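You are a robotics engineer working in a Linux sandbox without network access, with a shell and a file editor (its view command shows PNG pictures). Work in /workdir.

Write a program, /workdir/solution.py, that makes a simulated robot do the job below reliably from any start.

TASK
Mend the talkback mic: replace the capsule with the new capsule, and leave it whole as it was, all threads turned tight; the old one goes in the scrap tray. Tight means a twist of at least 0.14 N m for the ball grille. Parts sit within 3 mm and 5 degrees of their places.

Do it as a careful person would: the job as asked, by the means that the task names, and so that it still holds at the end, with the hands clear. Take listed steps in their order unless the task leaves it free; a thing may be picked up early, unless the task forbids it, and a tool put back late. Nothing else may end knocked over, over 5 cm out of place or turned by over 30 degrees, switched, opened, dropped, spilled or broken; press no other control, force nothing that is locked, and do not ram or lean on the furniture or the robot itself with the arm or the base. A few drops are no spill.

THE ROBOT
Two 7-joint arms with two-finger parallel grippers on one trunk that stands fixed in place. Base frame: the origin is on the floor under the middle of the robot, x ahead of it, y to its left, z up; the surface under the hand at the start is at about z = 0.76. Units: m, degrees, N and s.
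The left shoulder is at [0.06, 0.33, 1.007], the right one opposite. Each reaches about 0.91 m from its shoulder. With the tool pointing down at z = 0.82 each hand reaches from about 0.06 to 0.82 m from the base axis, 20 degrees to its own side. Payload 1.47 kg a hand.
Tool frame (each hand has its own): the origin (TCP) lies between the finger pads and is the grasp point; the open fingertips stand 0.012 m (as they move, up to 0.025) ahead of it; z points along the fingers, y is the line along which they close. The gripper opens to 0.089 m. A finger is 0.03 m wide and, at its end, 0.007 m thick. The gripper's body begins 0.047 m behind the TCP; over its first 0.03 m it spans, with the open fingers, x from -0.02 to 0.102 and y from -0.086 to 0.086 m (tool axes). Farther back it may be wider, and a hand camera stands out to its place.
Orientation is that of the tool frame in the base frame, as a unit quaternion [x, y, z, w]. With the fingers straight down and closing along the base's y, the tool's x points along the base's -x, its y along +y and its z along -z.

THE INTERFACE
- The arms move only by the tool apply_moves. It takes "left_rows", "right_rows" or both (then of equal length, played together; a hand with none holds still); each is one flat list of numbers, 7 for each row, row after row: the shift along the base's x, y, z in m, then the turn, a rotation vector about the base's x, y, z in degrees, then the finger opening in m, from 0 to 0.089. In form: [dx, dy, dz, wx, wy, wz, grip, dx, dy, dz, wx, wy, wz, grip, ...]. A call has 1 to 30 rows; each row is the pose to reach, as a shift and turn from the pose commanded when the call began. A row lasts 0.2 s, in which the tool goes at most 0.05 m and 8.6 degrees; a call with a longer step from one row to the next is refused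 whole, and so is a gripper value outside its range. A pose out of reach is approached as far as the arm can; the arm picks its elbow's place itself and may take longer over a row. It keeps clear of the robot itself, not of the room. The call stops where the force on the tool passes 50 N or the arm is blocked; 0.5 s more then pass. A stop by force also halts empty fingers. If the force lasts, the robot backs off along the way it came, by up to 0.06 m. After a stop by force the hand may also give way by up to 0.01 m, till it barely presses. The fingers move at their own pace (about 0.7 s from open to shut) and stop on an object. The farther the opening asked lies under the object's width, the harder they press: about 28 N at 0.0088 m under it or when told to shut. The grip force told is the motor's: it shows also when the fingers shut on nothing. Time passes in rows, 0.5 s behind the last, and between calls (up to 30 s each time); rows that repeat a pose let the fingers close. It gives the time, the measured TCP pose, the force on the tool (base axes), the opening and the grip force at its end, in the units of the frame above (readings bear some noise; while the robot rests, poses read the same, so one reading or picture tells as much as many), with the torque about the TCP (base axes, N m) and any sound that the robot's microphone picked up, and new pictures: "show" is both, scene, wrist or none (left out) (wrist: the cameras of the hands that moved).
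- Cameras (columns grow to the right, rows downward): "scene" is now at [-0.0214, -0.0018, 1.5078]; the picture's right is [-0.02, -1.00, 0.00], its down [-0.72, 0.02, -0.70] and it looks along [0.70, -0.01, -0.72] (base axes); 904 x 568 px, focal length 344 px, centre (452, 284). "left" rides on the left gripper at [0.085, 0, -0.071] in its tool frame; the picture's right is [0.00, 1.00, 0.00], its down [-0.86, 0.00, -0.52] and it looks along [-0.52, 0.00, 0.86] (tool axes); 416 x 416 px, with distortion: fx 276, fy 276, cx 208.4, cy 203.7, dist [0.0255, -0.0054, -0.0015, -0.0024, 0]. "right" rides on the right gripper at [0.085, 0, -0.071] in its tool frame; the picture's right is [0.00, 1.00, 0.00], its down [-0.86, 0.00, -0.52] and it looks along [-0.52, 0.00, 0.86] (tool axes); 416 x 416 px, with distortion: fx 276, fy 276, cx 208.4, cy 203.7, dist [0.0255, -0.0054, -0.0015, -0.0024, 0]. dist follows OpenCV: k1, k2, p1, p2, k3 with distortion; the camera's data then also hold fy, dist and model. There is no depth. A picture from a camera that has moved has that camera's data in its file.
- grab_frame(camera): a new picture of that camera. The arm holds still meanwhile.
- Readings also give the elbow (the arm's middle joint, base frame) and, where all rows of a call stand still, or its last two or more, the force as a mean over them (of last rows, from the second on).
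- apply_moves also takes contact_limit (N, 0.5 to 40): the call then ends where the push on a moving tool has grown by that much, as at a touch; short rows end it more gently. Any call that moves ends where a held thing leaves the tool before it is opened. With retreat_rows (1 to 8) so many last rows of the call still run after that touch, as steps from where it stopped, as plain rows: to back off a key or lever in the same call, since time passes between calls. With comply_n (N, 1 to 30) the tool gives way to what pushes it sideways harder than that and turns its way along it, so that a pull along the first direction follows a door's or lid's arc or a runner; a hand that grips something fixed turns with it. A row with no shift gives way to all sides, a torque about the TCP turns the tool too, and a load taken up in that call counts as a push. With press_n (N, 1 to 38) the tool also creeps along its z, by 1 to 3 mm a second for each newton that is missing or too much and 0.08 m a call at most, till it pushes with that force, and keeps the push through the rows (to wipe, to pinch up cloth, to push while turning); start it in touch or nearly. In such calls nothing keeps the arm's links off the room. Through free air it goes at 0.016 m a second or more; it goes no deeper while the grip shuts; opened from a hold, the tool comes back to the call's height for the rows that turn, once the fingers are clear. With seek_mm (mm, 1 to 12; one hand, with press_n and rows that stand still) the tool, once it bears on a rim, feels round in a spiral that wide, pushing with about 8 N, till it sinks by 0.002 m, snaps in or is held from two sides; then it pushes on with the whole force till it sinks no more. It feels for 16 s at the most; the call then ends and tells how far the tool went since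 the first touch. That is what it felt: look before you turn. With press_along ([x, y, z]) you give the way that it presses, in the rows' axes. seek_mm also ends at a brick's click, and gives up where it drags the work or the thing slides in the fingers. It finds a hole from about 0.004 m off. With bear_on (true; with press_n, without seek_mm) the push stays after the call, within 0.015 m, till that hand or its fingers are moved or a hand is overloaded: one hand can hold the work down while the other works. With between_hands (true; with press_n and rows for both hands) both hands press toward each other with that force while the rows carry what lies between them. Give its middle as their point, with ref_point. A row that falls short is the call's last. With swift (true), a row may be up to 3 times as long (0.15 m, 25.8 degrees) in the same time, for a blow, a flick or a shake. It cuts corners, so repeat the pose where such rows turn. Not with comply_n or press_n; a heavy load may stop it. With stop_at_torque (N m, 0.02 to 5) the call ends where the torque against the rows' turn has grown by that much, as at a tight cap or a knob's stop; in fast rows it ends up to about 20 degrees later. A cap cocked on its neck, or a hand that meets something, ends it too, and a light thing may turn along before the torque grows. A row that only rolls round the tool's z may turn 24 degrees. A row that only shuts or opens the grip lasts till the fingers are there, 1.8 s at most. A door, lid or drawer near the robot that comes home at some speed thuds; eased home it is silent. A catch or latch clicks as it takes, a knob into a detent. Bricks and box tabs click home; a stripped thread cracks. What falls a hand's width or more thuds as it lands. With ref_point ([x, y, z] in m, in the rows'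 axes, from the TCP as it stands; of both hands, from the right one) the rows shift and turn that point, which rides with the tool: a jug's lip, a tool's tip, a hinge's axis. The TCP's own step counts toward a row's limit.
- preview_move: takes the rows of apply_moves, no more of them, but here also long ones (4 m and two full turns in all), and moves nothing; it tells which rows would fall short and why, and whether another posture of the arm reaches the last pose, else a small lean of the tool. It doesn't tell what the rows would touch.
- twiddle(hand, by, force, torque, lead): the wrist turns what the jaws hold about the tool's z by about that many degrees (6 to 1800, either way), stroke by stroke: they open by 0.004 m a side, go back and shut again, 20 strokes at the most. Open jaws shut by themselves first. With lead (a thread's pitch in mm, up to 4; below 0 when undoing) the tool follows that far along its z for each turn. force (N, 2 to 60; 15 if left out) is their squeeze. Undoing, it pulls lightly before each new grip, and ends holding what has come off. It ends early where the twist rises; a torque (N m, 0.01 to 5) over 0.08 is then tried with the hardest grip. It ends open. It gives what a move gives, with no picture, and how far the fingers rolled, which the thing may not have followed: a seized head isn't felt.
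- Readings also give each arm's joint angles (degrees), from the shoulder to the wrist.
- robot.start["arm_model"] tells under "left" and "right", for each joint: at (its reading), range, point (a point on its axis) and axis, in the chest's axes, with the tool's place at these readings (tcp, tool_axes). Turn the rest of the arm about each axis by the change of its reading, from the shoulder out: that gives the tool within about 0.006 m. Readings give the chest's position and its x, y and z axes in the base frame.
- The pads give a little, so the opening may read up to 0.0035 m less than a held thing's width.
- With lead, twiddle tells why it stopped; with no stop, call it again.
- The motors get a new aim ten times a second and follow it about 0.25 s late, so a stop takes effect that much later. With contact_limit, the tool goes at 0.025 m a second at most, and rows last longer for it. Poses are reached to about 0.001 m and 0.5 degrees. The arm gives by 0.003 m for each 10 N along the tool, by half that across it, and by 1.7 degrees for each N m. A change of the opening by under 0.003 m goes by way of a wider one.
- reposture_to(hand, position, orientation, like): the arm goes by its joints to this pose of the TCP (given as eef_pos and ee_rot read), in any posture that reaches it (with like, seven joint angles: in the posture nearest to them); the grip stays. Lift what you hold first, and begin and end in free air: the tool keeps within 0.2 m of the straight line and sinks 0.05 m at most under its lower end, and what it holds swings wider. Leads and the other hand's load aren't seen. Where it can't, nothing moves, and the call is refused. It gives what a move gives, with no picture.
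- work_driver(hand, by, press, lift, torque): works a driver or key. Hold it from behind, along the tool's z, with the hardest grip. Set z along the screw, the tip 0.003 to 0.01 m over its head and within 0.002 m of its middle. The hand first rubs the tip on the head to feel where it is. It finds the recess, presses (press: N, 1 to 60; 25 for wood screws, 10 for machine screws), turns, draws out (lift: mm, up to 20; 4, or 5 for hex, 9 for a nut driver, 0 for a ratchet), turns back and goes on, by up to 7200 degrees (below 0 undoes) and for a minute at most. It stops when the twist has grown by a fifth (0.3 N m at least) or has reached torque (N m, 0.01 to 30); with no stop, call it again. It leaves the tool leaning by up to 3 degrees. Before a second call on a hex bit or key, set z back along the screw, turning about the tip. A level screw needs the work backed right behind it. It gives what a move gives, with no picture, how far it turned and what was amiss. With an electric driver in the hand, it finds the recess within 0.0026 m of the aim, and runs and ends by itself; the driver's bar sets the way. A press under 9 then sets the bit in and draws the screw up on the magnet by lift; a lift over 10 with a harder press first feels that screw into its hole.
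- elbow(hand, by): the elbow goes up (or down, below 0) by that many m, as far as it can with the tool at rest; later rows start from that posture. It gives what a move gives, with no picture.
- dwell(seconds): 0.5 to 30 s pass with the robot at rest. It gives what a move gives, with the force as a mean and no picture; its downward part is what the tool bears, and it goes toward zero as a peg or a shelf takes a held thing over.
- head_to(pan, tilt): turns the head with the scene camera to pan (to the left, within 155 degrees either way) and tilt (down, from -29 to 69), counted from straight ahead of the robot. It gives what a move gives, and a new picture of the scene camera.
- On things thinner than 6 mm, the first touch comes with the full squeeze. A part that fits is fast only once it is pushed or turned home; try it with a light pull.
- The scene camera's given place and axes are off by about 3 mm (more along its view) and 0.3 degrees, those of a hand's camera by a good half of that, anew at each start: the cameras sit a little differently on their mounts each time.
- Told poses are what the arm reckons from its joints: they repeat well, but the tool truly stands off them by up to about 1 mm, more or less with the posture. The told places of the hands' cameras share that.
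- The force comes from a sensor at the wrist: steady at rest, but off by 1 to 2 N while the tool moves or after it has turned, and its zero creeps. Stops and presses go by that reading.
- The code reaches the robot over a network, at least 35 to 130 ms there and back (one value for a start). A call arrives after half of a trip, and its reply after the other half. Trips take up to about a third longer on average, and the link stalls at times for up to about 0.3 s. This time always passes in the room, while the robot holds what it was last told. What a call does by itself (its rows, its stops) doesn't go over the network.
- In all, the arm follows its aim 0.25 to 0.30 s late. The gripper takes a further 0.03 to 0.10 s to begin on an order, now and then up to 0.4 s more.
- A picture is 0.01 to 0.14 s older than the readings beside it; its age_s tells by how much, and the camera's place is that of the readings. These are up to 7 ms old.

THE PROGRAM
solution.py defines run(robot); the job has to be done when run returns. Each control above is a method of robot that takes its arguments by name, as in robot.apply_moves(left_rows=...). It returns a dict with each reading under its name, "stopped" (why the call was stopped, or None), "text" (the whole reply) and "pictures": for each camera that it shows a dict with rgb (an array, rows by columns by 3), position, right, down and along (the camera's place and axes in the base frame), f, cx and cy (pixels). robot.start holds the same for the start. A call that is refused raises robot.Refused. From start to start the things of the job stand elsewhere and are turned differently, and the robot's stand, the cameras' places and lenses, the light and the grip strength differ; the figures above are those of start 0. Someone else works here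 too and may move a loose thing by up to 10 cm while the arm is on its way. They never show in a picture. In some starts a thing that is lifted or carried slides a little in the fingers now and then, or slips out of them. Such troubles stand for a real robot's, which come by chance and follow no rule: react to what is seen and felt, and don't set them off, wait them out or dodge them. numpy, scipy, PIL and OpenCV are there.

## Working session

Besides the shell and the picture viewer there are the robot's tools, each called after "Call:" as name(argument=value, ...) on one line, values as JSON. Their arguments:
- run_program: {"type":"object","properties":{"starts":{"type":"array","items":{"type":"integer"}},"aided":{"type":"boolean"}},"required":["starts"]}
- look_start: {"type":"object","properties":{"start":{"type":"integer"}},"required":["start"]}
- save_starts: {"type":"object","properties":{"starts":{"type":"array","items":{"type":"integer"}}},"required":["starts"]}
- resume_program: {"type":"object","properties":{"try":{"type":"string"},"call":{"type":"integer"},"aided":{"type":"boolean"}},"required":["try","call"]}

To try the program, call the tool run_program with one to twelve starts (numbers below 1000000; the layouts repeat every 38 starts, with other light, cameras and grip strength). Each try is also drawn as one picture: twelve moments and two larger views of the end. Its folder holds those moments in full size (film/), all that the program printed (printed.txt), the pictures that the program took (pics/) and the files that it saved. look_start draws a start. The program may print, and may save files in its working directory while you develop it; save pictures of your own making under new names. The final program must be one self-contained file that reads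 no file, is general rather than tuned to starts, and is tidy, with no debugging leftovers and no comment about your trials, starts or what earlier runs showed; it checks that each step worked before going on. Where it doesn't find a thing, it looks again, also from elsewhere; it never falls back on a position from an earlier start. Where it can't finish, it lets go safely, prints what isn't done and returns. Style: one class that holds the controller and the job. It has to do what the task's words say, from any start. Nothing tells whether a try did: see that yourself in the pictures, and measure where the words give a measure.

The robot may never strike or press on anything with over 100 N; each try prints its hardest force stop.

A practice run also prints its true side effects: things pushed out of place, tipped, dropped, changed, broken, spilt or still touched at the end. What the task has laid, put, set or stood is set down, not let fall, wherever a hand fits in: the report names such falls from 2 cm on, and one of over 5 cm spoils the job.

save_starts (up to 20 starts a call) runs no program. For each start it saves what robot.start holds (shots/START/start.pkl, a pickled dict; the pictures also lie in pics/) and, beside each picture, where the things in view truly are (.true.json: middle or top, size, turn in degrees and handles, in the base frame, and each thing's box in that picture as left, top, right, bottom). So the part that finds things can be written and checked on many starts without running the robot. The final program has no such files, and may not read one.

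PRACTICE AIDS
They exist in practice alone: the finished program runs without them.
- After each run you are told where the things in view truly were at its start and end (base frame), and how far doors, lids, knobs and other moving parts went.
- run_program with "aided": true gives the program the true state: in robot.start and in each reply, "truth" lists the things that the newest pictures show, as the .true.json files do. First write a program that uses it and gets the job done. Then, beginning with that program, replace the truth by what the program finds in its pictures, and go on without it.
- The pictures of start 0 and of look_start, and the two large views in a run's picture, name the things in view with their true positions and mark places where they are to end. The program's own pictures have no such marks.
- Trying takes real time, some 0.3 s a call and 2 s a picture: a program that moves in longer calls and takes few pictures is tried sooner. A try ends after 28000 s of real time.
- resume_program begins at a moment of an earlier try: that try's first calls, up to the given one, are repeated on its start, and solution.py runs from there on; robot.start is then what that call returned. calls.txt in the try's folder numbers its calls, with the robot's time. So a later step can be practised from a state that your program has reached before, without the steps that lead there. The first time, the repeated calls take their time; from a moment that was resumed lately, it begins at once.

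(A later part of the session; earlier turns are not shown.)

```bash
cd /workdir && cat src/50_class.py
```

```text
# ---------------------------------------------------------------- the controller and the job

class MicMender:
    """Drives the robot through the repair; what it does next follows from what it sees."""

    def __init__(self, robot):
        self.robot, self.now, self.hand = robot, robot.start, "right"
        self.arms = {hand: arm_model(robot.start, hand) for hand in PARKING}
        self.opening = dict.fromkeys(PARKING, 0.089)
        self.mounts = {hand: np.zeros(6) for hand in PARKING}
        self.wood = np.zeros(GRID.shape[:2], bool)
        self.bench = np.zeros(GRID.shape[:2], bool)
        self.mic = self.tray = self.held = None
        self.on_mic = "grille"
        self.loose = {}
        self.swapped = self.scrapped = self.tight = False

    # -- readings

    def read(self, what):
        return np.array(self.now[f"{self.hand}_{what}"])

    def tool(self):
        return self.read("eef_pos"), from_quaternion(self.read("ee_rot"))

    def outward(self, point):
        """Bearing of a point from the working arm's shoulder."""
        return bearing(point - self.arms[self.hand].points[0])

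    # -- obstacles

    def obstacles(self, without=None):
        """Height maps of the things of the job, and of the clutter (whatever isn't seen as wood)."""
        known, clutter = np.zeros(self.wood.shape, np.float32), self.bench & ~self.wood

        def mark(region, height):
            known[region] = np.maximum(known[region], height)
            clutter[region] = False

        def disc(centre, radius):
            return np.linalg.norm(GRID[..., :2] - centre[:2], axis=-1) < radius

        for radius, height in ((0.065, 0), (0.056, 0.016), (0.04, 0.025), (0.026, 0.096)):
            mark(disc(self.mic.centre, radius), height)
        if self.on_mic and self.on_mic != without:
            mark(disc(self.mic.centre, GRIP_WIDTH[self.on_mic] / 2 + CELL),
                 SEAT[self.on_mic] + PARTS[self.on_mic].profile[:, 1].max())
        if self.tray:
            beyond = (tray_coordinates(self.tray, GRID) - TRAY[:2] / 2).max(axis=-1)
            mark(beyond < 0.012, 0)
            mark(abs(beyond) < 0.006, TRAY[2])
        for name, thing in self.loose.items():
            radius = PARTS[name].radius
            mark(disc(thing.centre, radius + 0.008), 0)
            if name != without:
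                mark(disc(thing.centre, radius), thing.centre[2] - BENCH + radius)
        clutter = cv2.morphologyEx(np.uint8(clutter), cv2.MORPH_OPEN, np.ones((3, 3)))
        bulk = cv2.distanceTransform(clutter, cv2.DIST_L2, 3) * CELL
        return known, cv2.dilate(clutter * np.minimum(0.04 + bulk, 0.12), np.ones((3, 3)))

    def body(self):
        """Points of the working hand and of what it holds."""
        if self.held:
            return np.vstack([hand_points(self.read("width")), part_points(self.held.name, self.held)])
        return hand_points(self.opening[self.hand])

    def free_spot(self):
        """A place on bare wood near the mic, far from all things and from the bench's edge."""
        free = self.bench & (np.maximum(*self.obstacles()) == 0)
        room = cv2.distanceTransform(np.uint8(free), cv2.DIST_L2, 5) * CELL
        cost = np.linalg.norm(GRID - self.mic.centre, axis=-1) - 4 * np.minimum(room, 0.11)
        for hand in {"right", self.hand}:
            reach = np.linalg.norm((GRID - self.arms[hand].points[0])[..., :2], axis=-1)
            cost += 5 * np.maximum(abs(reach - 0.52) - 0.08, 0)
        return GRID[np.unravel_index(cost.argmin(), cost.shape)]

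    # -- moving

    def play(self, poses, **options):
        """Send the tool through the poses; tell why it stopped early, or None."""
        for first in range(0, len(poses), 28):
            (p0, r0), part = self.tool(), poses[first:first + 28]
            rows = [float(x) for p, r in part + part[-1:]
                    for x in (*(p - p0), *turn_of(r @ r0.T), self.opening[self.hand])]
            self.now = self.robot.apply_moves(**{f"{self.hand}_rows": rows}, **options)
            self.check_hold()
            if self.now["stopped"]:
                return self.now["stopped"]
        return None

    def check_hold(self):
        if not self.held:
            return
        if self.now["stopped"] and "force on the tool changed" not in self.now["stopped"]:
            self.now = self.robot.dwell(seconds=0.7)
        if self.read("width") < 0.6 * GRIP_WIDTH[self.held.name]:
            name, below = self.held.name, at_height(self.tool()[0], BENCH + 0.02)
            self.loose[name], self.held = thing_at(below), None
            raise Mishap(f"the {WORDS[name]} slipped out of the fingers")

    def move(self, pose, step=0.02, **options):
        """Go straight to a pose nearby."""
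        return self.play(path_between(self.tool(), pose, False, step, 6), **options)

    def settle(self, pose):
        if np.linalg.norm(self.tool()[0] - pose[0]) > 0.0004:
            self.move(pose)

    def set_fingers(self, opening):
        self.opening[self.hand] = opening
        self.play([self.tool()] * 3)

    def reaches(self, *poses):
        """Whether the arm can go from where it is through these poses."""
        joints, start = self.read("joint angles"), self.tool()
        for pose in poses:
            way = route(self.arms[self.hand], joints, start, pose)
            if way is None:
                return False
            joints, start = way[1], pose
        return True

    def way_to(self, end):
        """Poses of the lowest way to the end pose that clears everything on the bench, or None."""
        start, body, arm = self.tool(), self.body(), self.arms[self.hand]
        heights = np.maximum(*self.obstacles()) if self.mic else np.full(self.wood.shape, 0.2)
        least = [min(0.015, clearance(body, [pose], heights) - 0.003) for pose in (start, end)]

        def over(pose, level, inward):
            if level <= pose[0][2]:
                return pose
            return at_height(pose[0], level) - inward * heading(self.outward(pose[0])), pose[1]

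        for level, inward in [(z, d) for z in np.arange(0.80, 1.13, 0.04) for d in (0, 0.07)]:
            stops = [start, over(start, level, inward), over(end, level, inward), end]
            joints, poses = self.read("joint angles"), []
            for a, b, margin in zip(stops, stops[1:], (least[0], 0.015, least[1])):
                if a is b:
                    continue
                way = clearance(body, [a, b], heights) >= margin and route(arm, joints, a, b)
                leg = way and path_between(a, b, way[0], 0.03, 7)
                if not way or clearance(body, leg, heights) < margin:
                    break
                joints, poses = way[1], poses + leg
            else:
                return poses
        return None

    def travel(self, pose, poses=None):
        poses = poses or self.way_to(pose)
        if poses is None:
            raise Mishap("no free way for the arm")
        stopped = self.play(poses)
        if stopped or np.linalg.norm(self.tool()[0] - pose[0]) > 0.006:
            raise Mishap(f"the arm didn't get there ({stopped})")

    def park(self):
        place, yaw = PARKING[self.hand]
        self.travel((np.array(place), hand_down(yaw)))

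    def touch_down(self, depth):
        """Lower the tool gently until it bears on something; tell whether it does."""
        return bool(self.move(moved(self.tool(), -depth * UP), 0.004, contact_limit=4))

    # -- looking

    def look(self, hide_held=True):
        """A picture of the working hand's camera."""
        picture = self.robot.grab_frame(camera=self.hand)["pictures"][self.hand]
        p, r = self.tool()
        view = remount(make_view(picture, r), self.mounts[self.hand])
        for box in finger_boxes(self.read("width")):
            hide(view, p + fill_box(box, 1) @ r.T)
        if self.held and hide_held:
            hide(view, part_points(self.held.name, in_room((p, r), self.held)))
        if not self.held:
            self.note_wood(view)
        return view

    def note_wood(self, view):
        self.wood |= sample(view.materials["wood"] * view.clear, project(view, GRID)) > 0.6

    def look_at(self, point, distance=0.08, unlike=(), slant=25):
        """Look at a point from a free place, from another direction than the views in unlike."""
        known, body, out = self.obstacles()[0], self.body(), self.outward(point)
        now = wrap(bearing(self.tool()[1][:, 0]) - out)
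        options = []
        for spin in range(-150, 151, 30):
            for lean in (0, 15, 30, 45):
                for farther in (0, 0.04, 0.08, 0.14):
                    r = hand_down(out + spin, lean, out)
                    p = point - r @ [0.015, 0, distance + farther]
                    eye = p + r @ [0.085, 0, -0.071]
                    if all(angle(eye - point, view.eye - point) > 28 for view in unlike):
                        cost = (lean / 40 + farther / 0.06 + abs(spin) / 300 + abs(spin - now) / 300
                                + max(0, slant - angle(eye - point, UP)) / 10)
                        options.append((cost, (p, r), eye))
        for _, pose, eye in sorted(options, key=lambda option: option[0]):
            sight = point + np.arange(0.04, 0.2, 0.005)[:, None] * unit(eye - point)
            if (clearance(sight, [(0, np.eye(3))], known) > 0 and clearance(body, [pose], known) > 0.018
                    and self.reaches(pose) and (poses := self.way_to(pose))):
                self.travel(pose, poses)
                return self.look()
        return None

    def look_with_head(self, pan):
        view = make_view(self.robot.head_to(pan=pan, tilt=48)["pictures"]["scene"])
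        self.note_wood(view)
        return view

    def survey(self):
        """Find the bench, the mic and the tray, and calibrate the right hand's camera on the mic."""
        for self.hand in ("left", "right"):
            self.park()
        shape = MIC_WITH["grille"]
        for pan in (0, -20, 20):
            view = self.look_with_head(pan)
            mics = [thing for thing in spot(view, shape, [0.62, 0], 0.5) if thing.score > 0.3]
            self.mic, self.tray = mics[0] if mics else self.mic, self.tray or spot_tray(view)
            if self.mic and self.tray:
                break
        if not self.mic:
            raise Mishap("the mic isn't in sight")
        _, labels, stats, _ = cv2.connectedComponentsWithStats(
            cv2.erode(np.uint8(self.wood), np.ones((3, 3))))
        near = np.linalg.norm(GRID - self.mic.centre, axis=-1) < 0.2
        top = labels == 1 + np.bincount(labels[near], minlength=2)[1:].argmax()
        self.bench = cv2.fillConvexPoly(np.uint8(top), cv2.convexHull(cv2.findNonZero(np.uint8(top))), 1) > 0

        self.inspect_mic()
        views = [self.look()]
        for _ in range(3):
            views += filter(None, [self.look_at(self.mic.centre + 0.1 * UP, 0.095, unlike=views)])
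        for reach in (0.008, 0.004):
            fitted = fit(views, shape, self.mic, [0.01, 0.01, 0.0003], [0, 0, 0], mount=np.zeros(6), reach=reach)
            self.mic = fitted
        if fitted.score < 0.65:
            raise Mishap("the views of the mic don't agree")
        self.mounts[self.hand] = fitted.mount
        found = [thing for view in views
                 for thing in spot(remount(view, fitted.mount), PARTS["new"], self.mic.centre, 0.3)]
        if found:
            self.loose["new"] = max(found, key=lambda thing: thing.score)

    def read_mic(self, view):
        """Update the mic's place and what is on top of it; tell whether the view shows it."""
        guesses = [self.mic]
        for _ in range(2):
            fits = [fit_resting([view], shape, guess) for shape in MIC_WITH.values() for guess in guesses]
            mic = max(fits, key=lambda thing: thing.score, default=thing_at(self.mic.centre))
            if mic.score > 0.6:
                break
            guesses = spot(view, MIC_WITH[self.on_mic], self.mic.centre, 0.2)[:2]
        if mic.score < 0.35:
            return False
        shift, self.mic = gap(mic.centre, self.mic.centre), mic
        if mic.score < 0.6 or shift > 0.02:
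            return False
        tops = {name: fit_seated(view, name, mic) for name in PARTS}
        name = max(tops, key=lambda name: tops[name].score)
        self.on_mic, self.top = (name, tops[name]) if tops[name].score > 0.4 else (None, None)
        self.loose.pop(self.on_mic, None)
        return True

    def inspect_mic(self):
        views = []
        for distance in (0.095, 0.095, 0.2, 0.095, 0.2, 0.095):
            view = self.look_at(self.mic.centre + 0.09 * UP, distance, unlike=views[-1:])
            if view and self.read_mic(view):
                return view
            views += filter(None, [view])
        raise Mishap("the mic isn't where it was")

    def find_tray(self):
        """Look at the tray and note its place; return the view."""
        middle = (self.tray or self.mic).centre
        for place in [middle] * 2 + [middle + 0.14 * heading(a) for a in range(90, 450, 60)]:
            view = self.look_at(place, 0.17, slant=0)
            if view and (tray := spot_tray(view)):
                self.tray = tray
                return view
        raise Mishap("the scrap tray isn't in sight")

    def locate(self, name):
        """Find a loose part, in ever wider rounds, and measure it from two directions."""
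        shape, last = PARTS[name], at_height(self.loose.get(name, self.mic).centre, BENCH + 0.015)
        places = [last] + [last + radius * heading(a) for radius, step in ((0.16, 72), (0.34, 36))
                           for a in range(180, 540, step)]
        leads, tried = [self.loose[name]] if name in self.loose else [], []
        for _ in range(32):
            leads = [lead for lead in leads if sum(gap(lead.centre, p) < 0.02 for p in tried) < 2]
            if leads:
                point = leads.pop(0).centre
                tried.append(point)
                views = list(filter(None, [self.look_at(point)]))
                near = [thing for view in views for thing in spot(view, shape, point, 0.04)[:3]]
                if near and near[0].score > 0.3:
                    views += filter(None, [self.look_at(near[0].centre, unlike=views)])
                    near += spot(views[-1], shape, near[0].centre, 0.03)[:3]
                    best = max((fit_resting(views, shape, thing) for thing in near), key=lambda t: t.score)
                    if best.score > 0.47:
                        self.loose[name] = best
                        return best
            elif places:
                point = places.pop(0)
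                views = list(filter(None, [self.look_at(point, 0.2, slant=0)]))
            else:
                break
            leads += [thing for view in views[-1:] for thing in spot(view, shape, point, 0.25)[:3]
                      if thing.score > 0.33]
            leads.sort(key=lambda thing: -thing.score)
        raise Mishap(f"the {WORDS[name]} isn't in sight")

    def look_again(self, name):
        """Measure a loose part once more from where the hand is; it must not have moved."""
        before = self.loose[name]
        thing = fit([self.look()], PARTS[name], before, [0.002, 0.002, 0.0003], [0.5, 0.5, 5])
        if thing.score < 0.35 or gap(thing.centre, before.centre) > 0.005:
            raise Mishap(f"the {WORDS[name]} has moved")
        self.loose[name] = thing
        return thing

    def look_at_held(self):
        """Measure how the held part sits in the fingers."""
        pose, name = self.tool(), self.held.name
        before = in_room(pose, self.held)
        guesses = [thing_at(before.centre + slide * way, before.axis)
                   for slide in (0, 0.004, 0.008, 0.012) for way in (pose[1][:, 2], -UP)][1:]
        thing = fit_best([self.look(hide_held=False)], PARTS[name], guesses,
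                         [0.0015, 0.0005, 0.003], [0.5, 4, 0.5], pose[1])
        if thing.edges > 0.6:
            self.note_held(name, thing)

    # -- picking up and putting down

    def note_held(self, name, thing):
        self.held = in_tool(self.tool(), thing)
        self.held.name = name
        self.loose.pop(name, None)

    def close_on(self, name, thing, slack=0.003):
        self.set_fingers(0)
        if abs(self.read("width") - GRIP_WIDTH[name]) > slack:
            raise Mishap(f"the fingers didn't close on the {WORDS[name]}")
        self.note_held(name, thing)
        self.held.centre[1] = 0

    def let_go(self):
        """Open the fingers a little and draw them back off the part."""
        name, self.held = self.held.name, None
        self.set_fingers(GRIP_WIDTH[name] + 0.016)
        self.move(backed(self.tool(), 0.05))

    def choose_grip(self, name, grips, then=lambda pose: [[]]):
        """The cheapest of the (cost, grip) that is free and within reach, with one of the ways on."""
        known, clutter = self.obstacles(without=name)
        thing, body = self.loose[name], hand_points(GRIP_WIDTH[name] + 0.02)
        options = []
        for cost, grip in grips:
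            pose = grip(thing)
            approach = [backed(pose, distance) for distance in (0, 0.02, 0.04)]
            if clearance(body, approach, known) > 0.001:
                spin = wrap(bearing(pose[1][:, 0]) - self.outward(thing.centre))
                cost += abs(spin) / 150 + max(0, -clearance(body, approach, clutter)) / 0.005
                options.append((cost, grip, pose))
        for _, grip, pose in sorted(options, key=lambda option: option[0]):
            there = [backed(pose, 0.05), pose, moved(pose, 0.03 * UP)]
            if self.reaches(*there) and any(self.reaches(*there, *on) for on in then(pose)):
                return grip
        return None

    def pick(self, name, grip, slack=0.003):
        """Take a loose part in the given grip, looking once more on the way in."""
        self.opening[self.hand] = GRIP_WIDTH[name] + 0.02 + slack
        self.travel(backed(grip(self.loose[name]), 0.05))
        pose = grip(self.look_again(name))
        self.move(backed(pose, 0.04))
        if self.move(pose, 0.005, contact_limit=5):
            raise Mishap(f"the fingers met something on the way to the {WORDS[name]}")
        thing = self.look_again(name)
        self.settle(grip(thing))
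        self.close_on(name, thing, slack)
        self.move(moved(self.tool(), 0.03 * UP), 0.01)

    def put_down(self, place, turns):
        """Set the held part down at a place, in the first of the tool's turns that is possible."""
        name, heights = self.held.name, np.maximum(*self.obstacles())
        body = self.body()
        for r in turns:
            pose = (at_height(place - r @ self.held.centre, place[2] - (body @ r.T)[:, 2].min()), r)
            above = moved(pose, 0.025 * UP)
            opened = hand_points(GRIP_WIDTH[name] + 0.016)
            if clearance(opened, [pose], heights) > -0.001 and self.reaches(above, pose):
                break
        else:
            raise Mishap(f"no way to set the {WORDS[name]} down")
        self.travel(above)
        if not self.touch_down(0.035):
            raise Mishap(f"the {WORDS[name]} didn't touch down")
        self.loose[name] = in_room(self.tool(), self.held)
        self.let_go()

    def plain_turns(self, place, leans=(0,)):
        out = self.outward(place)
        return [hand_down(out + spin, lean, out) for lean in leans for spin in (0, -45, 45, -90, 90)]

    def put_aside(self):
        place = self.free_spot()
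        self.put_down(place, self.plain_turns(place))

    # -- the steps of the job

    def grip_on_mic(self, name):
        """Bring the open fingers round the part on top of the mic, square and centred, and shut them."""
        def grip():
            return grip_pose(name, thing_at(self.mic.centre + SEAT[name] * UP), heading(yaw), 0)

        def check():
            before = self.mic.centre
            mic = fit_resting([self.look()], MIC_WITH[name], self.mic)
            if mic.score < 0.5 or gap(mic.centre, before) > 0.004:
                raise Mishap("the mic has moved")
            self.mic = mic

        yaw = self.outward(self.mic.centre)
        self.opening[self.hand] = GRIP_WIDTH[name] + 0.024
        self.travel(backed(grip(), 0.065 if name == "grille" else 0.04))
        check()
        self.move(backed(grip(), 0.035))
        if self.move(grip(), 0.005, contact_limit=5):
            raise Mishap(f"the fingers met something on the way to the {WORDS[name]}")
        check()
        self.settle(grip())
        self.set_fingers(0)
        if abs(self.read("width") - GRIP_WIDTH[name]) > 0.003:
            raise Mishap(f"the fingers didn't close on the {WORDS[name]}")

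    def press_and_turn(self, degrees, **options):
        """Turn the gripped grille (clockwise if positive) while pressing the mic on the bench."""
        p, r = self.tool()
        steps = np.linspace(0, degrees, 22)
        self.play([(p, r)] * 3, press_n=10)
        p = self.tool()[0]
        return self.play([(p, turn(-step * UP) @ r) for step in steps], press_n=10, **options)

    def twiddle(self, degrees, torque):
        """Spin the grille along its thread; tell why the spinning stopped and how far it went."""
        self.now = self.robot.twiddle(hand=self.hand, by=degrees, force=20, torque=torque,
                                      lead=float(np.sign(degrees)))
        self.opening[self.hand] = 0 if self.read("gripper_force") > 5 else float(self.read("width"))
        return self.now["stopped"] or "", abs(float(self.now.get("fingers rolled", degrees)))

    def take_grille_off(self):
        self.grip_on_mic("grille")
        self.press_and_turn(-60)
        self.set_fingers(0.07)
        self.move(grip_pose("grille", thing_at(self.mic.centre + SEAT["grille"] * UP), self.tool()[1][:, 0], 0))
        for _ in range(4):
            stopped, _ = self.twiddle(-720, 0.5)
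            if stopped:
                break
        if "come off" not in stopped:
            raise Mishap("the grille is still on its thread")
        self.note_held("grille", in_room(self.tool(), thing_at([0, 0, 0.005], -UP)))
        self.on_mic = "old"
        self.move(moved(self.tool(), 0.045 * UP), 0.008)
        self.look_at_held()
        self.put_aside()

    def pull_old_capsule(self):
        self.grip_on_mic("old")
        self.note_held("old", thing_at(self.mic.centre + SEAT["old"] * UP))
        self.on_mic = None
        self.move(moved(self.tool(), 0.03 * UP), 0.003)
        self.scrap_held_capsule()

    def scrap_held_capsule(self):
        self.find_tray()
        floor = self.tray.centre + 0.004 * UP
        self.put_down(floor, self.plain_turns(floor, (0, 10, 20, 30, 40)))

    def old_capsule_is_in_tray(self):
        views = [self.find_tray()]
        for _ in range(3):
            if area_not_red(views[-1], self.tray) > 40e-6:
                return True
            views += filter(None, [self.look_at(self.tray.centre + 0.015 * UP, 0.11, unlike=views)])
        return False

    def fetch_old_capsule(self):
        self.locate("old")
        self.pick_anyhow("old")
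        self.scrap_held_capsule()

    def pick_anyhow(self, name):
        raise Mishap("todo")

    def over_socket(self, held, lift):
        """Tool poses, the handiest first, that hold a part upright over its seat on the mic."""
        out, known = self.outward(self.mic.centre), self.obstacles()[0]
        centre = self.mic.centre + SEAT["new"] * UP
        poses = [upright_pose(held, centre, out + spin)
                 for spin in sorted(range(-150, 151, 30), key=abs)]
        return [moved(pose, lift * UP) for pose in poses if clearance(hand_points(0.042), [pose], known) > -0.001]

    def fit_new_capsule(self):
        thing = self.locate("new")
        if thing.axis[2] > 0.7:
            grips = [(abs(tilt) / 25, lambda t, yaw=yaw, tilt=tilt: grip_pose("new", thing_at(t.centre), heading(yaw), tilt))
                     for tilt in (0, 12, 24, 36, 48) for yaw in range(0, 360, 15)]
        elif thing.axis[2] > -0.7:
            grips = [(cost, lambda t, tilt=tilt: grip_pose("new", thing_at(t.centre, unit(t.axis * [1, 1, 0])), -np.sign(tilt) * UP, tilt))
                     for cost, tilt in enumerate((75, 62, 90, -60, -50))]
        else:
            grips = []
        grip = self.choose_grip("new", grips, lambda pose: (
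            [over, moved(over, -0.035 * UP)] for over in self.over_socket(in_tool(pose, thing), 0.03)))
        if not grip:
            raise Mishap("no grip")
        self.pick("new", grip)
        self.insert_held_capsule()

    def insert_held_capsule(self):
        self.inspect_mic()
        self.look_at_held()
        for over in self.over_socket(self.held, 0.025):
            if self.reaches(over, moved(over, -0.03 * UP)):
                break
        else:
            raise Mishap("the socket is out of reach in this grip")
        self.travel(over)
        self.look_at_held()
        self.line_up("new", 0.014)
        self.touch_down(0.016)
        self.play([self.tool()] * 4, press_n=12, seek_mm=5, press_along=[0, 0, -1])
        proud = in_room(self.tool(), self.held).centre[2] - BENCH - SEAT["new"]
        if "snap" not in self.now["text"] and proud > 0.003:
            raise Mishap("the new capsule didn't go into the socket")
        self.on_mic = "new"
        self.let_go()

    def line_up(self, name, lift):
        """Hold the part upright, right over its seat."""
        r = turn(swing(in_room(self.tool(), self.held).axis, UP)) @ self.tool()[1]
        pose = (self.mic.centre + (SEAT[name] + lift) * UP - r @ self.held.centre, r)
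        self.move(moved(pose, max(0, self.tool()[0][2] - pose[0][2]) * UP))
        self.move(pose, 0.01)
        self.settle(pose)

    def put_grille_on(self):
        thing = self.locate("grille")
        if thing.axis[2] < 0:
            raise Mishap("todo flip")
        grips = [(tilt / 10, lambda t, yaw=yaw, tilt=tilt: grip_pose("grille", thing_at(t.centre), heading(yaw), tilt))
                 for tilt in (0, 15, 30, 45) for yaw in range(0, 360, 15)]
        grip = self.choose_grip("grille", grips)
        if not grip:
            raise Mishap("no grip")
        self.pick("grille", grip)
        self.inspect_mic()
        self.look_at_held()
        self.travel(upright_pose(self.held, self.mic.centre + (SEAT["grille"] + 0.05) * UP, self.outward(self.mic.centre)))
        self.look_at_held()
        self.line_up("grille", 0.034)
        self.touch_down(0.036)
        proud = in_room(self.tool(), self.held).centre[2] - BENCH - SEAT["grille"]
        if proud > 0.006:
            raise Mishap("the grille didn't go over the neck")
        self.on_mic = "grille"
        self.let_go()

    def screw_grille_tight(self):
        self.grip_on_mic("grille")
        for _ in range(3):
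            stopped, _ = self.twiddle(720, 0.08)
            if stopped:
                break
        if "rose" not in stopped:
            raise Mishap("the grille's thread didn't take")
        self.move(grip_pose("grille", thing_at(self.mic.centre + SEAT["grille"] * UP), self.tool()[1][:, 0], 0))
        idle = self.read("torque")[2]
        self.set_fingers(0)
        self.press_and_turn(50, stop_at_torque=0.22)
        twist = self.read("torque")[2] - idle
        self.set_fingers(0.07)
        self.move(backed(self.tool(), 0.05))
        if twist < 1.4 * GRILLE_TWIST:
            raise Mishap("the grille isn't tight yet")
        self.tight = True

    def next_step(self):
        """Look at the mic and do what is due; tell whether all is done."""
        if not self.mounts["right"].any():
            self.survey()
        self.inspect_mic()
        self.swapped = self.on_mic == "new" or (self.swapped and self.on_mic == "grille")
        if self.on_mic == "grille" and not self.swapped:
            self.take_grille_off()
        elif self.on_mic == "old":
            self.pull_old_capsule()
            self.scrapped = self.old_capsule_is_in_tray()
        elif not self.scrapped:
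            if not self.old_capsule_is_in_tray():
                self.fetch_old_capsule()
            self.scrapped = self.old_capsule_is_in_tray()
        elif self.on_mic is None:
            self.fit_new_capsule()
        elif self.on_mic == "new":
            self.put_grille_on()
        elif not self.tight:
            self.screw_grille_tight()
        else:
            self.scrapped = self.old_capsule_is_in_tray()
            return self.scrapped
        return False

    def recover(self):
        """Get clear of the work, and set down what the hand still holds."""
        if self.held:
            self.move(moved(self.tool(), 0.04 * UP), 0.01)
            self.put_aside()
        else:
            self.set_fingers(min(0.089, max(0.045, float(self.read("width")) + 0.016)))
            self.move(backed(self.tool(), 0.05))

    def mend(self):
        done = troubled = False
        for _ in range(20):
            try:
                if troubled:
                    self.recover()
                troubled, done = False, self.next_step()
            except Mishap as mishap:
                print(f"Trying again: {mishap}.")
                troubled = True
            if done:
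                break
        self.park()
        print("The mic is mended." if done else "Not finished.")


def run(robot):
    MicMender(robot).mend()
```

```bash
cd /workdir && cat src/00_head.py src/10_geom.py src/15_hand.py src/20_cam.py src/22_colour.py src/25_lathe.py src/30_parts.py
```

```text
"""Replace the capsule of the talkback mic and screw its ball grille tight again."""

from types import SimpleNamespace

import cv2
import numpy as np
from scipy.optimize import least_squares

UP = np.array([0.0, 0.0, 1.0])
BENCH = 0.76
MOUNT_ERROR = np.array([0.0015, 0.0015, 0.003, 0.2, 0.2, 0.2])
CELL = 0.005
GRID = np.stack(np.broadcast_arrays(np.arange(0.1, 1.25, CELL)[:, None], np.arange(-0.9, 0.7, CELL), BENCH),
                axis=-1)
PARKING = {"left": ([0.28, 0.36, 1.08], 5), "right": ([0.30, -0.42, 1.08], -15)}
GRILLE_TWIST = 0.14
WORDS = {"grille": "ball grille", "old": "old capsule", "new": "new capsule"}


class Mishap(Exception):
    """A step didn't work; looking again and trying again may mend it."""


# ---------------------------------------------------------------- geometry

def unit(v):
    return v / np.maximum(np.linalg.norm(v, axis=-1, keepdims=True), 1e-12)


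def heading(degrees):
    return np.array([np.cos(np.radians(degrees)), np.sin(np.radians(degrees)), 0.0])


def bearing(v):
    return np.degrees(np.arctan2(v[1], v[0]))


def wrap(degrees):
    return (degrees + 180) % 360 - 180


def angle(a, b):
    return np.degrees(np.arctan2(np.linalg.norm(np.cross(a, b)), a @ b))


def gap(a, b):
    """Distance between two points as seen from above."""
    return np.hypot(a[0] - b[0], a[1] - b[1])


def at_height(p, z):
    return np.array([p[0], p[1], z])


def turn(rotvec):
    """Rotation matrix of a rotation vector in degrees."""
    return cv2.Rodrigues(np.radians(np.asarray(rotvec, float)))[0]


def turn_of(matrix):
    return np.degrees(cv2.Rodrigues(np.ascontiguousarray(matrix))[0].ravel())


def from_quaternion(q):
    v = np.asarray(q[:3], float)
    return turn(unit(v) * 2 * np.degrees(np.arctan2(np.linalg.norm(v), q[3])))


def swing(a, b):
    """Smallest rotation vector that takes direction a to direction b."""
    return unit(np.cross(a, b)) * angle(a, b)


def frame_round(axis):
    """Axes (as columns) whose third is the given one."""
    first = unit(np.cross(axis, [1, 0, 0] if abs(axis[0]) < 0.9 else [0, 1, 0]))
    return np.column_stack([first, np.cross(axis, first), axis])


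def hand_down(yaw, lean=0.0, toward=0.0):
    """Tool axes: fingers down with the camera at yaw, then leaning toward a bearing."""
    return turn(lean * heading(toward - 90)) @ turn(yaw * UP) @ np.diag([1.0, -1.0, -1.0])


def path_between(start, end, long_way, step, step_angle):
    """Tool poses from start to end, with the roll made the short or the long way round."""
    (p0, r0), (p1, r1) = start, end
    s0, s1 = swing(-UP, r0[:, 2]), swing(-UP, r1[:, 2])
    yaw0, yaw1 = bearing(turn(-s0) @ r0[:, 0]), bearing(turn(-s1) @ r1[:, 0])
    roll = wrap(yaw1 - yaw0)
    if long_way:
        roll -= np.copysign(360, roll)
    count = int(max(np.linalg.norm(p1 - p0) / step,
                    (np.linalg.norm(s1 - s0) + abs(roll)) / step_angle)) + 1
    return [(p0 + k * (p1 - p0), turn(s0 + k * (s1 - s0)) @ hand_down(yaw0 + k * roll))
            for k in np.arange(1, count + 1) / count]


# ---------------------------------------------------------------- the arm

def arm_model(start, hand):
    told = start["arm_model"][hand]
    chest, axes = np.array(start["chest position"]), np.array(start["chest axes"])
    return SimpleNamespace(at=np.array(told["at"]), limits=np.array(told["range"]).T,
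                           points=chest + np.array(told["point"]) @ axes,
                           axes=unit(np.array(told["axis"]) @ axes),
                           tcp=chest + np.array(told["tcp"]) @ axes,
                           tool=turn(turn_of((np.array(told["tool_axes"]) @ axes).T)))


def forward(arm, joints):
    """Tool place, tool axes and Jacobian at these joint angles."""
    r, t, points, axes = np.eye(3), np.zeros(3), [], []
    for point, axis, change in zip(arm.points, arm.axes, joints - arm.at):
        points.append(r @ point + t)
        axes.append(r @ axis)
        r = r @ turn(axis * change)
        t = points[-1] - r @ point
    tcp, axes = r @ arm.tcp + t, np.array(axes)
    return tcp, r @ arm.tool, np.vstack([np.cross(axes, tcp - points).T, 0.3 * axes.T])


def follow(arm, joints, poses):
    """Joint angles after the tool has followed these poses, or None where the arm can't."""
    for p, r in poses:
        before = joints
        for _ in range(8):
            tcp, tool, jacobian = forward(arm, joints)
            error = np.r_[p - tcp, 0.3 * np.radians(turn_of(r @ tool.T))]
            if np.linalg.norm(error) < 5e-4:
                break
            joints = joints + np.degrees(
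                jacobian.T @ np.linalg.solve(jacobian @ jacobian.T + 2e-4 * np.eye(6), error))
        else:
            return None
        low, high = np.minimum(arm.limits[0] + 4, before), np.maximum(arm.limits[1] - 4, before)
        if (joints < low).any() or (joints > high).any() or abs(joints - before).max() > 45:
            return None
    return joints


def route(arm, joints, start, end):
    """(long_way, joint angles at the end) of a way that the arm can go, or None."""
    for long_way in (False, True):
        reached = follow(arm, joints, path_between(start, end, long_way, 0.06, 15))
        if reached is not None:
            return long_way, reached
    return None


def fingertip(opening):
    """How far the fingertips stand ahead of the TCP."""
    return np.interp(opening, [0.026, 0.052, 0.07, 0.089], [0.0245, 0.022, 0.018, 0.012])


def finger_boxes(opening):
    """Boxes (low and high corner, tool axes) round the fingers and their links."""
    half, tip = opening / 2, fingertip(opening)
    one_side = np.array([[[-0.015, half, tip - 0.02], [0.015, half + 0.008, tip]],
                         [[-0.015, half, tip - 0.04], [0.015, half + 0.014, tip - 0.02]],
                         [[-0.018, half, -0.047], [0.018, half + 0.03, tip - 0.04]]])
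    return [*one_side, *(one_side * [1, -1, 1])]


def fill_box(box, spacing):
    ticks = [np.linspace(a, b, int(abs(b - a) / spacing) + 2) for a, b in zip(*box)]
    return np.stack(np.meshgrid(*ticks), axis=-1).reshape(-1, 3)


def hand_points(opening):
    """Points all over the fingers, the gripper's body, its camera and the wrist (tool axes)."""
    body = [[[-0.025, -0.075, -0.08], [0.025, 0.075, -0.047]],
            [[0.025, -0.045, -0.1], [0.102, 0.045, -0.047]],
            [[-0.042, -0.05, -0.3], [0.042, 0.05, -0.08]]]
    return np.vstack([fill_box(box, 0.008) for box in finger_boxes(opening)]
                     + [fill_box(box, 0.022) for box in body])


def clearance(points, poses, heights):
    """How far these points of the tool stay above a map of heights, over all the poses."""
    placed = np.vstack([p + points @ r.T for p, r in poses])
    cells = np.clip(np.int32((placed[:, :2] - GRID[0, 0, :2]) / CELL + 0.5), 0, np.array(heights.shape) - 1)
    return (placed[:, 2] - BENCH - heights[cells[:, 0], cells[:, 1]]).min()


def moved(pose, shift):
    return pose[0] + shift, pose[1]


def backed(pose, distance):
    return moved(pose, -distance * pose[1][:, 2])


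# ---------------------------------------------------------------- cameras

def make_view(picture, tool_axes=np.eye(3)):
    """A picture with its camera; colours are relative to the wood of the bench."""
    rgb = cv2.GaussianBlur(picture["rgb"].astype(np.float32), (0, 0), 0.7)
    red, green, blue = rgb.transpose(2, 0, 1) + 1
    woody = (red > 50) & (red < 250) & (abs(green / red - 0.73) < 0.18) & (blue / red < 0.6)
    wood = np.median(rgb[woody], axis=0) if woody.mean() > 0.03 else np.float32([150, 110, 55])
    colour = rgb / wood
    r, g, b = colour.transpose(2, 0, 1)
    view = SimpleNamespace(
        rgb=picture["rgb"], colour=colour, materials=material_maps(colour), clear=np.ones_like(r),
        contrast=np.dstack([0.6 * r, 2 * (g - r), 0.7 * (b - r)]),
        told_eye=np.array(picture["position"]), tool_axes=tool_axes,
        told_axes=np.array([picture["right"], picture["down"], picture["along"]]),
        focal=np.array([picture["f"], picture.get("fy", picture["f"])]),
        middle=np.array([picture["cx"], picture["cy"]]), size=np.array(rgb.shape[1::-1]),
        distortion=np.array(picture.get("dist", np.zeros(5)), float))
    return remount(view, np.zeros(6))


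def remount(view, mount):
    """Correct the camera's told place by a shift (m) and a turn (degrees) in tool axes."""
    view.eye = view.told_eye + view.tool_axes @ mount[:3]
    view.axes = view.told_axes @ turn(view.tool_axes @ mount[3:]).T
    return view


def distort(view, flat):
    x, y = flat[..., 0], flat[..., 1]
    k1, k2, p1, p2, k3 = view.distortion
    rr = np.minimum(x * x + y * y, 2.0)
    gain = 1 + rr * (k1 + rr * (k2 + rr * k3))
    return np.stack([x * gain + 2 * p1 * x * y + p2 * (rr + 2 * x * x),
                     y * gain + 2 * p2 * x * y + p1 * (rr + 2 * y * y)], axis=-1)


def project(view, points):
    d = (np.asarray(points) - view.eye) @ view.axes.T
    return view.middle + view.focal * distort(view, d[..., :2] / np.maximum(d[..., 2:], 1e-3))


def rays(view, pixels):
    flat = seen = (np.asarray(pixels) - view.middle) / view.focal
    for _ in range(3):
        flat = flat + seen - distort(view, flat)
    return unit(flat @ view.axes[:2] + view.axes[2])


def on_level(view, pixels, z):
    d = rays(view, pixels)
    return view.eye + d * (z - view.eye[2]) / np.minimum(d[..., 2:], -1e-3)


def sample(image, pixels):
    """Interpolated values of an image; zero outside it."""
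    grid = np.float32(pixels).reshape(len(pixels), -1, 2)
    values = cv2.remap(image, grid[..., 0], grid[..., 1], cv2.INTER_LINEAR)
    return values.reshape(pixels.shape[:-1] + image.shape[2:])


def hide(view, points):
    """Mark what lies behind the convex body round these points as unseen."""
    hull = cv2.convexHull(np.int32(np.clip(project(view, points), -2000, 2000)))
    cv2.fillConvexPoly(view.clear, hull, 0)
    cv2.polylines(view.clear, [hull], True, 0, 7)


def between(x, a, b, c=1e3, d=2e3):
    """1 from b to c, fading to 0 at a and at d."""
    return np.clip(np.minimum((x - a) / (b - a), (d - x) / (d - c)), 0, 1)


def material_maps(colour):
    """How well each pixel suits each material, from 0 to 1."""
    r, g, b = np.log(colour + 0.02).transpose(2, 0, 1)
    green, blue, light = g - r, b - r, (r + g) / 2
    maps = {
        "wood": between(green, -0.2, -0.1, 0.12, 0.2) * between(blue, -0.45, -0.3, 0.22, 0.38)
        * between(light, -1.9, -1.4),
        "slate": between(blue, 0.35, 0.6, 1.05, 1.3) * between(-light, 0.1, 0.5),
        "mesh": between(blue, 0.25, 0.45, 0.8, 0.95) * between(light, -1.5, -1.1),
        "blue": between(blue - green, 0.1, 0.5) * between(blue - 1.6 * green, -0.05, 0.2)
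        * between(blue, 0.1, 0.4) * between(light, -2.3, -1.8),
        "brown": between(green, -0.75, -0.55, -0.2, -0.08) * between(-light, 0.2, 0.6),
        "black": np.maximum(between(-light, 0.7, 1.2), between(blue, 0.15, 0.4) * between(-light, 0, 0.7))
        * between(-blue, -1.2, -0.8),
        "gold": between(green, -0.25, -0.12) * between(light, -1.6, -1.1)
        * np.maximum(between(-blue, -0.6, -0.1), between(light, 0.1, 0.4)),
        "grey": between(green, -0.1, 0.0, 0.3, 0.4) * between(blue, -0.1, 0.15, 0.8, 1.0),
        "red": between(-green, 0.45, 0.7),
    }
    maps["ground"] = np.max([maps["wood"], maps["red"], 0.7 * maps["grey"] * between(light, -0.9, -0.5)], axis=0)
    return maps


def lathe(rows, colour):
    """A turned part from rows of radius (mm), height (mm) and the material from there on."""
    profile = np.array([row[:2] for row in rows], float) / 1000
    middle = (profile[:, 1].min() + profile[:, 1].max()) / 2
    return SimpleNamespace(profile=profile, materials=[row[2] for row in rows[:-1]], colour=colour,
                           middle=middle, radius=np.linalg.norm(profile - [0, middle], axis=1).max())


def cast(shape, origin, directions):
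    """Distance to the part along each ray, and the segment hit; all in the part's own axes."""
    (r0, h0), (r1, h1) = shape.profile[:-1].T, shape.profile[1:].T
    rise = np.where(abs(h1 - h0) < 1e-6, 1e-6, h1 - h0)
    slope, dz = (r1 - r0) / rise, directions[:, 2:]
    radius = r0 + slope * (origin[2] - h0)
    a = 1 - dz ** 2 - (slope * dz) ** 2
    b = (directions[:, :2] @ origin[:2])[:, None] - radius * slope * dz
    c = origin[:2] @ origin[:2] - radius ** 2
    with np.errstate(all="ignore"):
        root = np.sqrt(b * b - a * c)
        t = np.stack([(-b - root) / a, (-b + root) / a])
        along = (origin[2] + t * dz - h0) / rise
        t = np.where((along >= 0) & (along <= 1) & (t > 0), t, np.inf).min(axis=0)
    return t.min(axis=1), t.argmin(axis=1)


def surface(shape, places):
    """Points of the part from rows of (place along the profile, angle round the axis)."""
    radius, height = (np.interp(places[:, 0], np.arange(len(column)), column)
                      for column in shape.profile.T)
    return np.column_stack([radius * np.cos(places[:, 1]), radius * np.sin(places[:, 1]), height])


def outline(shape, origin, spacing=0.002):
    """Places on the part's visible edges, and neighbours of them along these edges."""
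    profile = shape.profile
    steps = np.diff(profile, axis=0)
    normals = unit(steps[:, ::-1] * [1, -1])
    facing = normals[:, 0] * np.hypot(*origin[:2])
    limit = ((profile[:-1] - [0, origin[2]]) * normals).sum(axis=1)
    rows = []
    for i in range(1, len(steps)):
        around = np.linspace(-np.pi, np.pi, int(2 * np.pi * profile[i, 0] / spacing) + 1, False)
        below, above = (facing[j] * np.cos(around) > limit[j] for j in (i - 1, i))
        marked = shape.materials[i - 1] != shape.materials[i]
        rows += [(i, t, 0, 0.01) for t in around[(below != above) | (below & above & marked)]]
    for i in np.flatnonzero(abs(limit) < abs(facing)):
        count = max(1, round(np.linalg.norm(steps[i]) / spacing))
        rows += [(i + (k + 0.5) / count, side * np.arccos(limit[i] / facing[i]), 0.01, 0)
                 for k in range(count) for side in (-1, 1)]
    rows = np.array(rows) + [0, np.arctan2(origin[1], origin[0]), 0, 0]
    offsets = surface(shape, rows) - origin
    rows = rows[cast(shape, origin, unit(offsets))[0] > np.linalg.norm(offsets, axis=1) - 0.002]
    return rows[:, :2], rows[:, :2] + rows[:, 2:]


def find_edges(view, pixels, normals, reach):
    """Offset along each normal to the most likely edge nearby, and that edge's strength."""
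    offsets = np.arange(-reach - 1, reach + 1.01, 0.5)
    line = pixels[:, None] + offsets[:, None] * normals[:, None]
    along = normals[:, None, ::-1] * [1, -1]
    values = sum(sample(view.contrast, line + k * along) for k in (-1.5, 0, 1.5)) / 3
    slope, offsets = np.linalg.norm(values[:, 2:] - values[:, :-2], axis=2), offsets[1:-1]
    best = np.clip((slope * np.exp(-0.5 * (offsets / reach) ** 2)).argmax(axis=1), 1, len(offsets) - 2)
    before, peak, after = (slope[np.arange(len(best)), best + k] for k in (-1, 0, 1))
    is_peak = (peak >= before) & (peak >= after)
    fraction = 0.25 * (before - after) / np.minimum(before - 2 * peak + after, -1e-6)
    return offsets[best] + fraction * is_peak, peak * is_peak


def capsule_rows(side, top):
    return [(0, -15.5, "brass"), (5.5, -15.5, "brass"), (5.5, -6, "black"), (13, -6, "black"),
            (13, 0.9, side), (13, 14.5, side), (12, 15.5, side), (10.1, 15.5, top), (0, 15.5, None)]


def raised(rows, by):
    return [(radius, height + by, material) for radius, height, material in rows]


STAND = [(0, 0, "slate"), (50.6, 0, "slate"), (50.6, 10.5, "slate"), (49.1, 13.9, "slate"),
         (8.4, 25.3, "chrome"), (8.4, 37.2, "slate"), (17.8, 52.2, "slate"), (20.1, 84.6, "chrome")]
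NECK = [(20.1, 86.7, "chrome"), (16, 86.7, "chrome"), (16, 96, "chrome")]
SOCKET = [(6.5, 96, "black"), (6.5, 87, "black"), (0, 87, None)]
COLLAR = [(0, 22, "black"), (17.8, 5, "black"), (17.8, -14, "chrome"), (17.8, -26, "rim"),
          (20.1, -26, "chrome")]
BALL = [(20.1, -14.1, "mesh"), (26, -3.1, "chrome"), (26.3, -3.1, "chrome"), (26.3, 5.1, "mesh")] + [
    (25.6 * np.cos(a), 0.6 + 25.6 * np.sin(a), "mesh") for a in np.radians(np.linspace(20, 90, 7))]
OLD, NEW = capsule_rows("brown", "grey"), capsule_rows("blue", "gold")

PARTS = {"grille": lathe(COLLAR + BALL, "mesh"), "old": lathe(OLD, "brown"), "new": lathe(NEW, "blue")}
SEAT = {"grille": 0.114, "old": 0.1025, "new": 0.1025}
MIC_WITH = {"grille": lathe(STAND + raised(BALL, 114), "slate"),
            "old": lathe(STAND + NECK + raised(OLD[3:], 102.5), "slate"),
            "new": lathe(STAND + NECK + raised(NEW[3:], 102.5), "slate"),
            None: lathe(STAND + NECK + SOCKET, "slate")}
TRAY = np.array([0.11, 0.09, 0.024])
```

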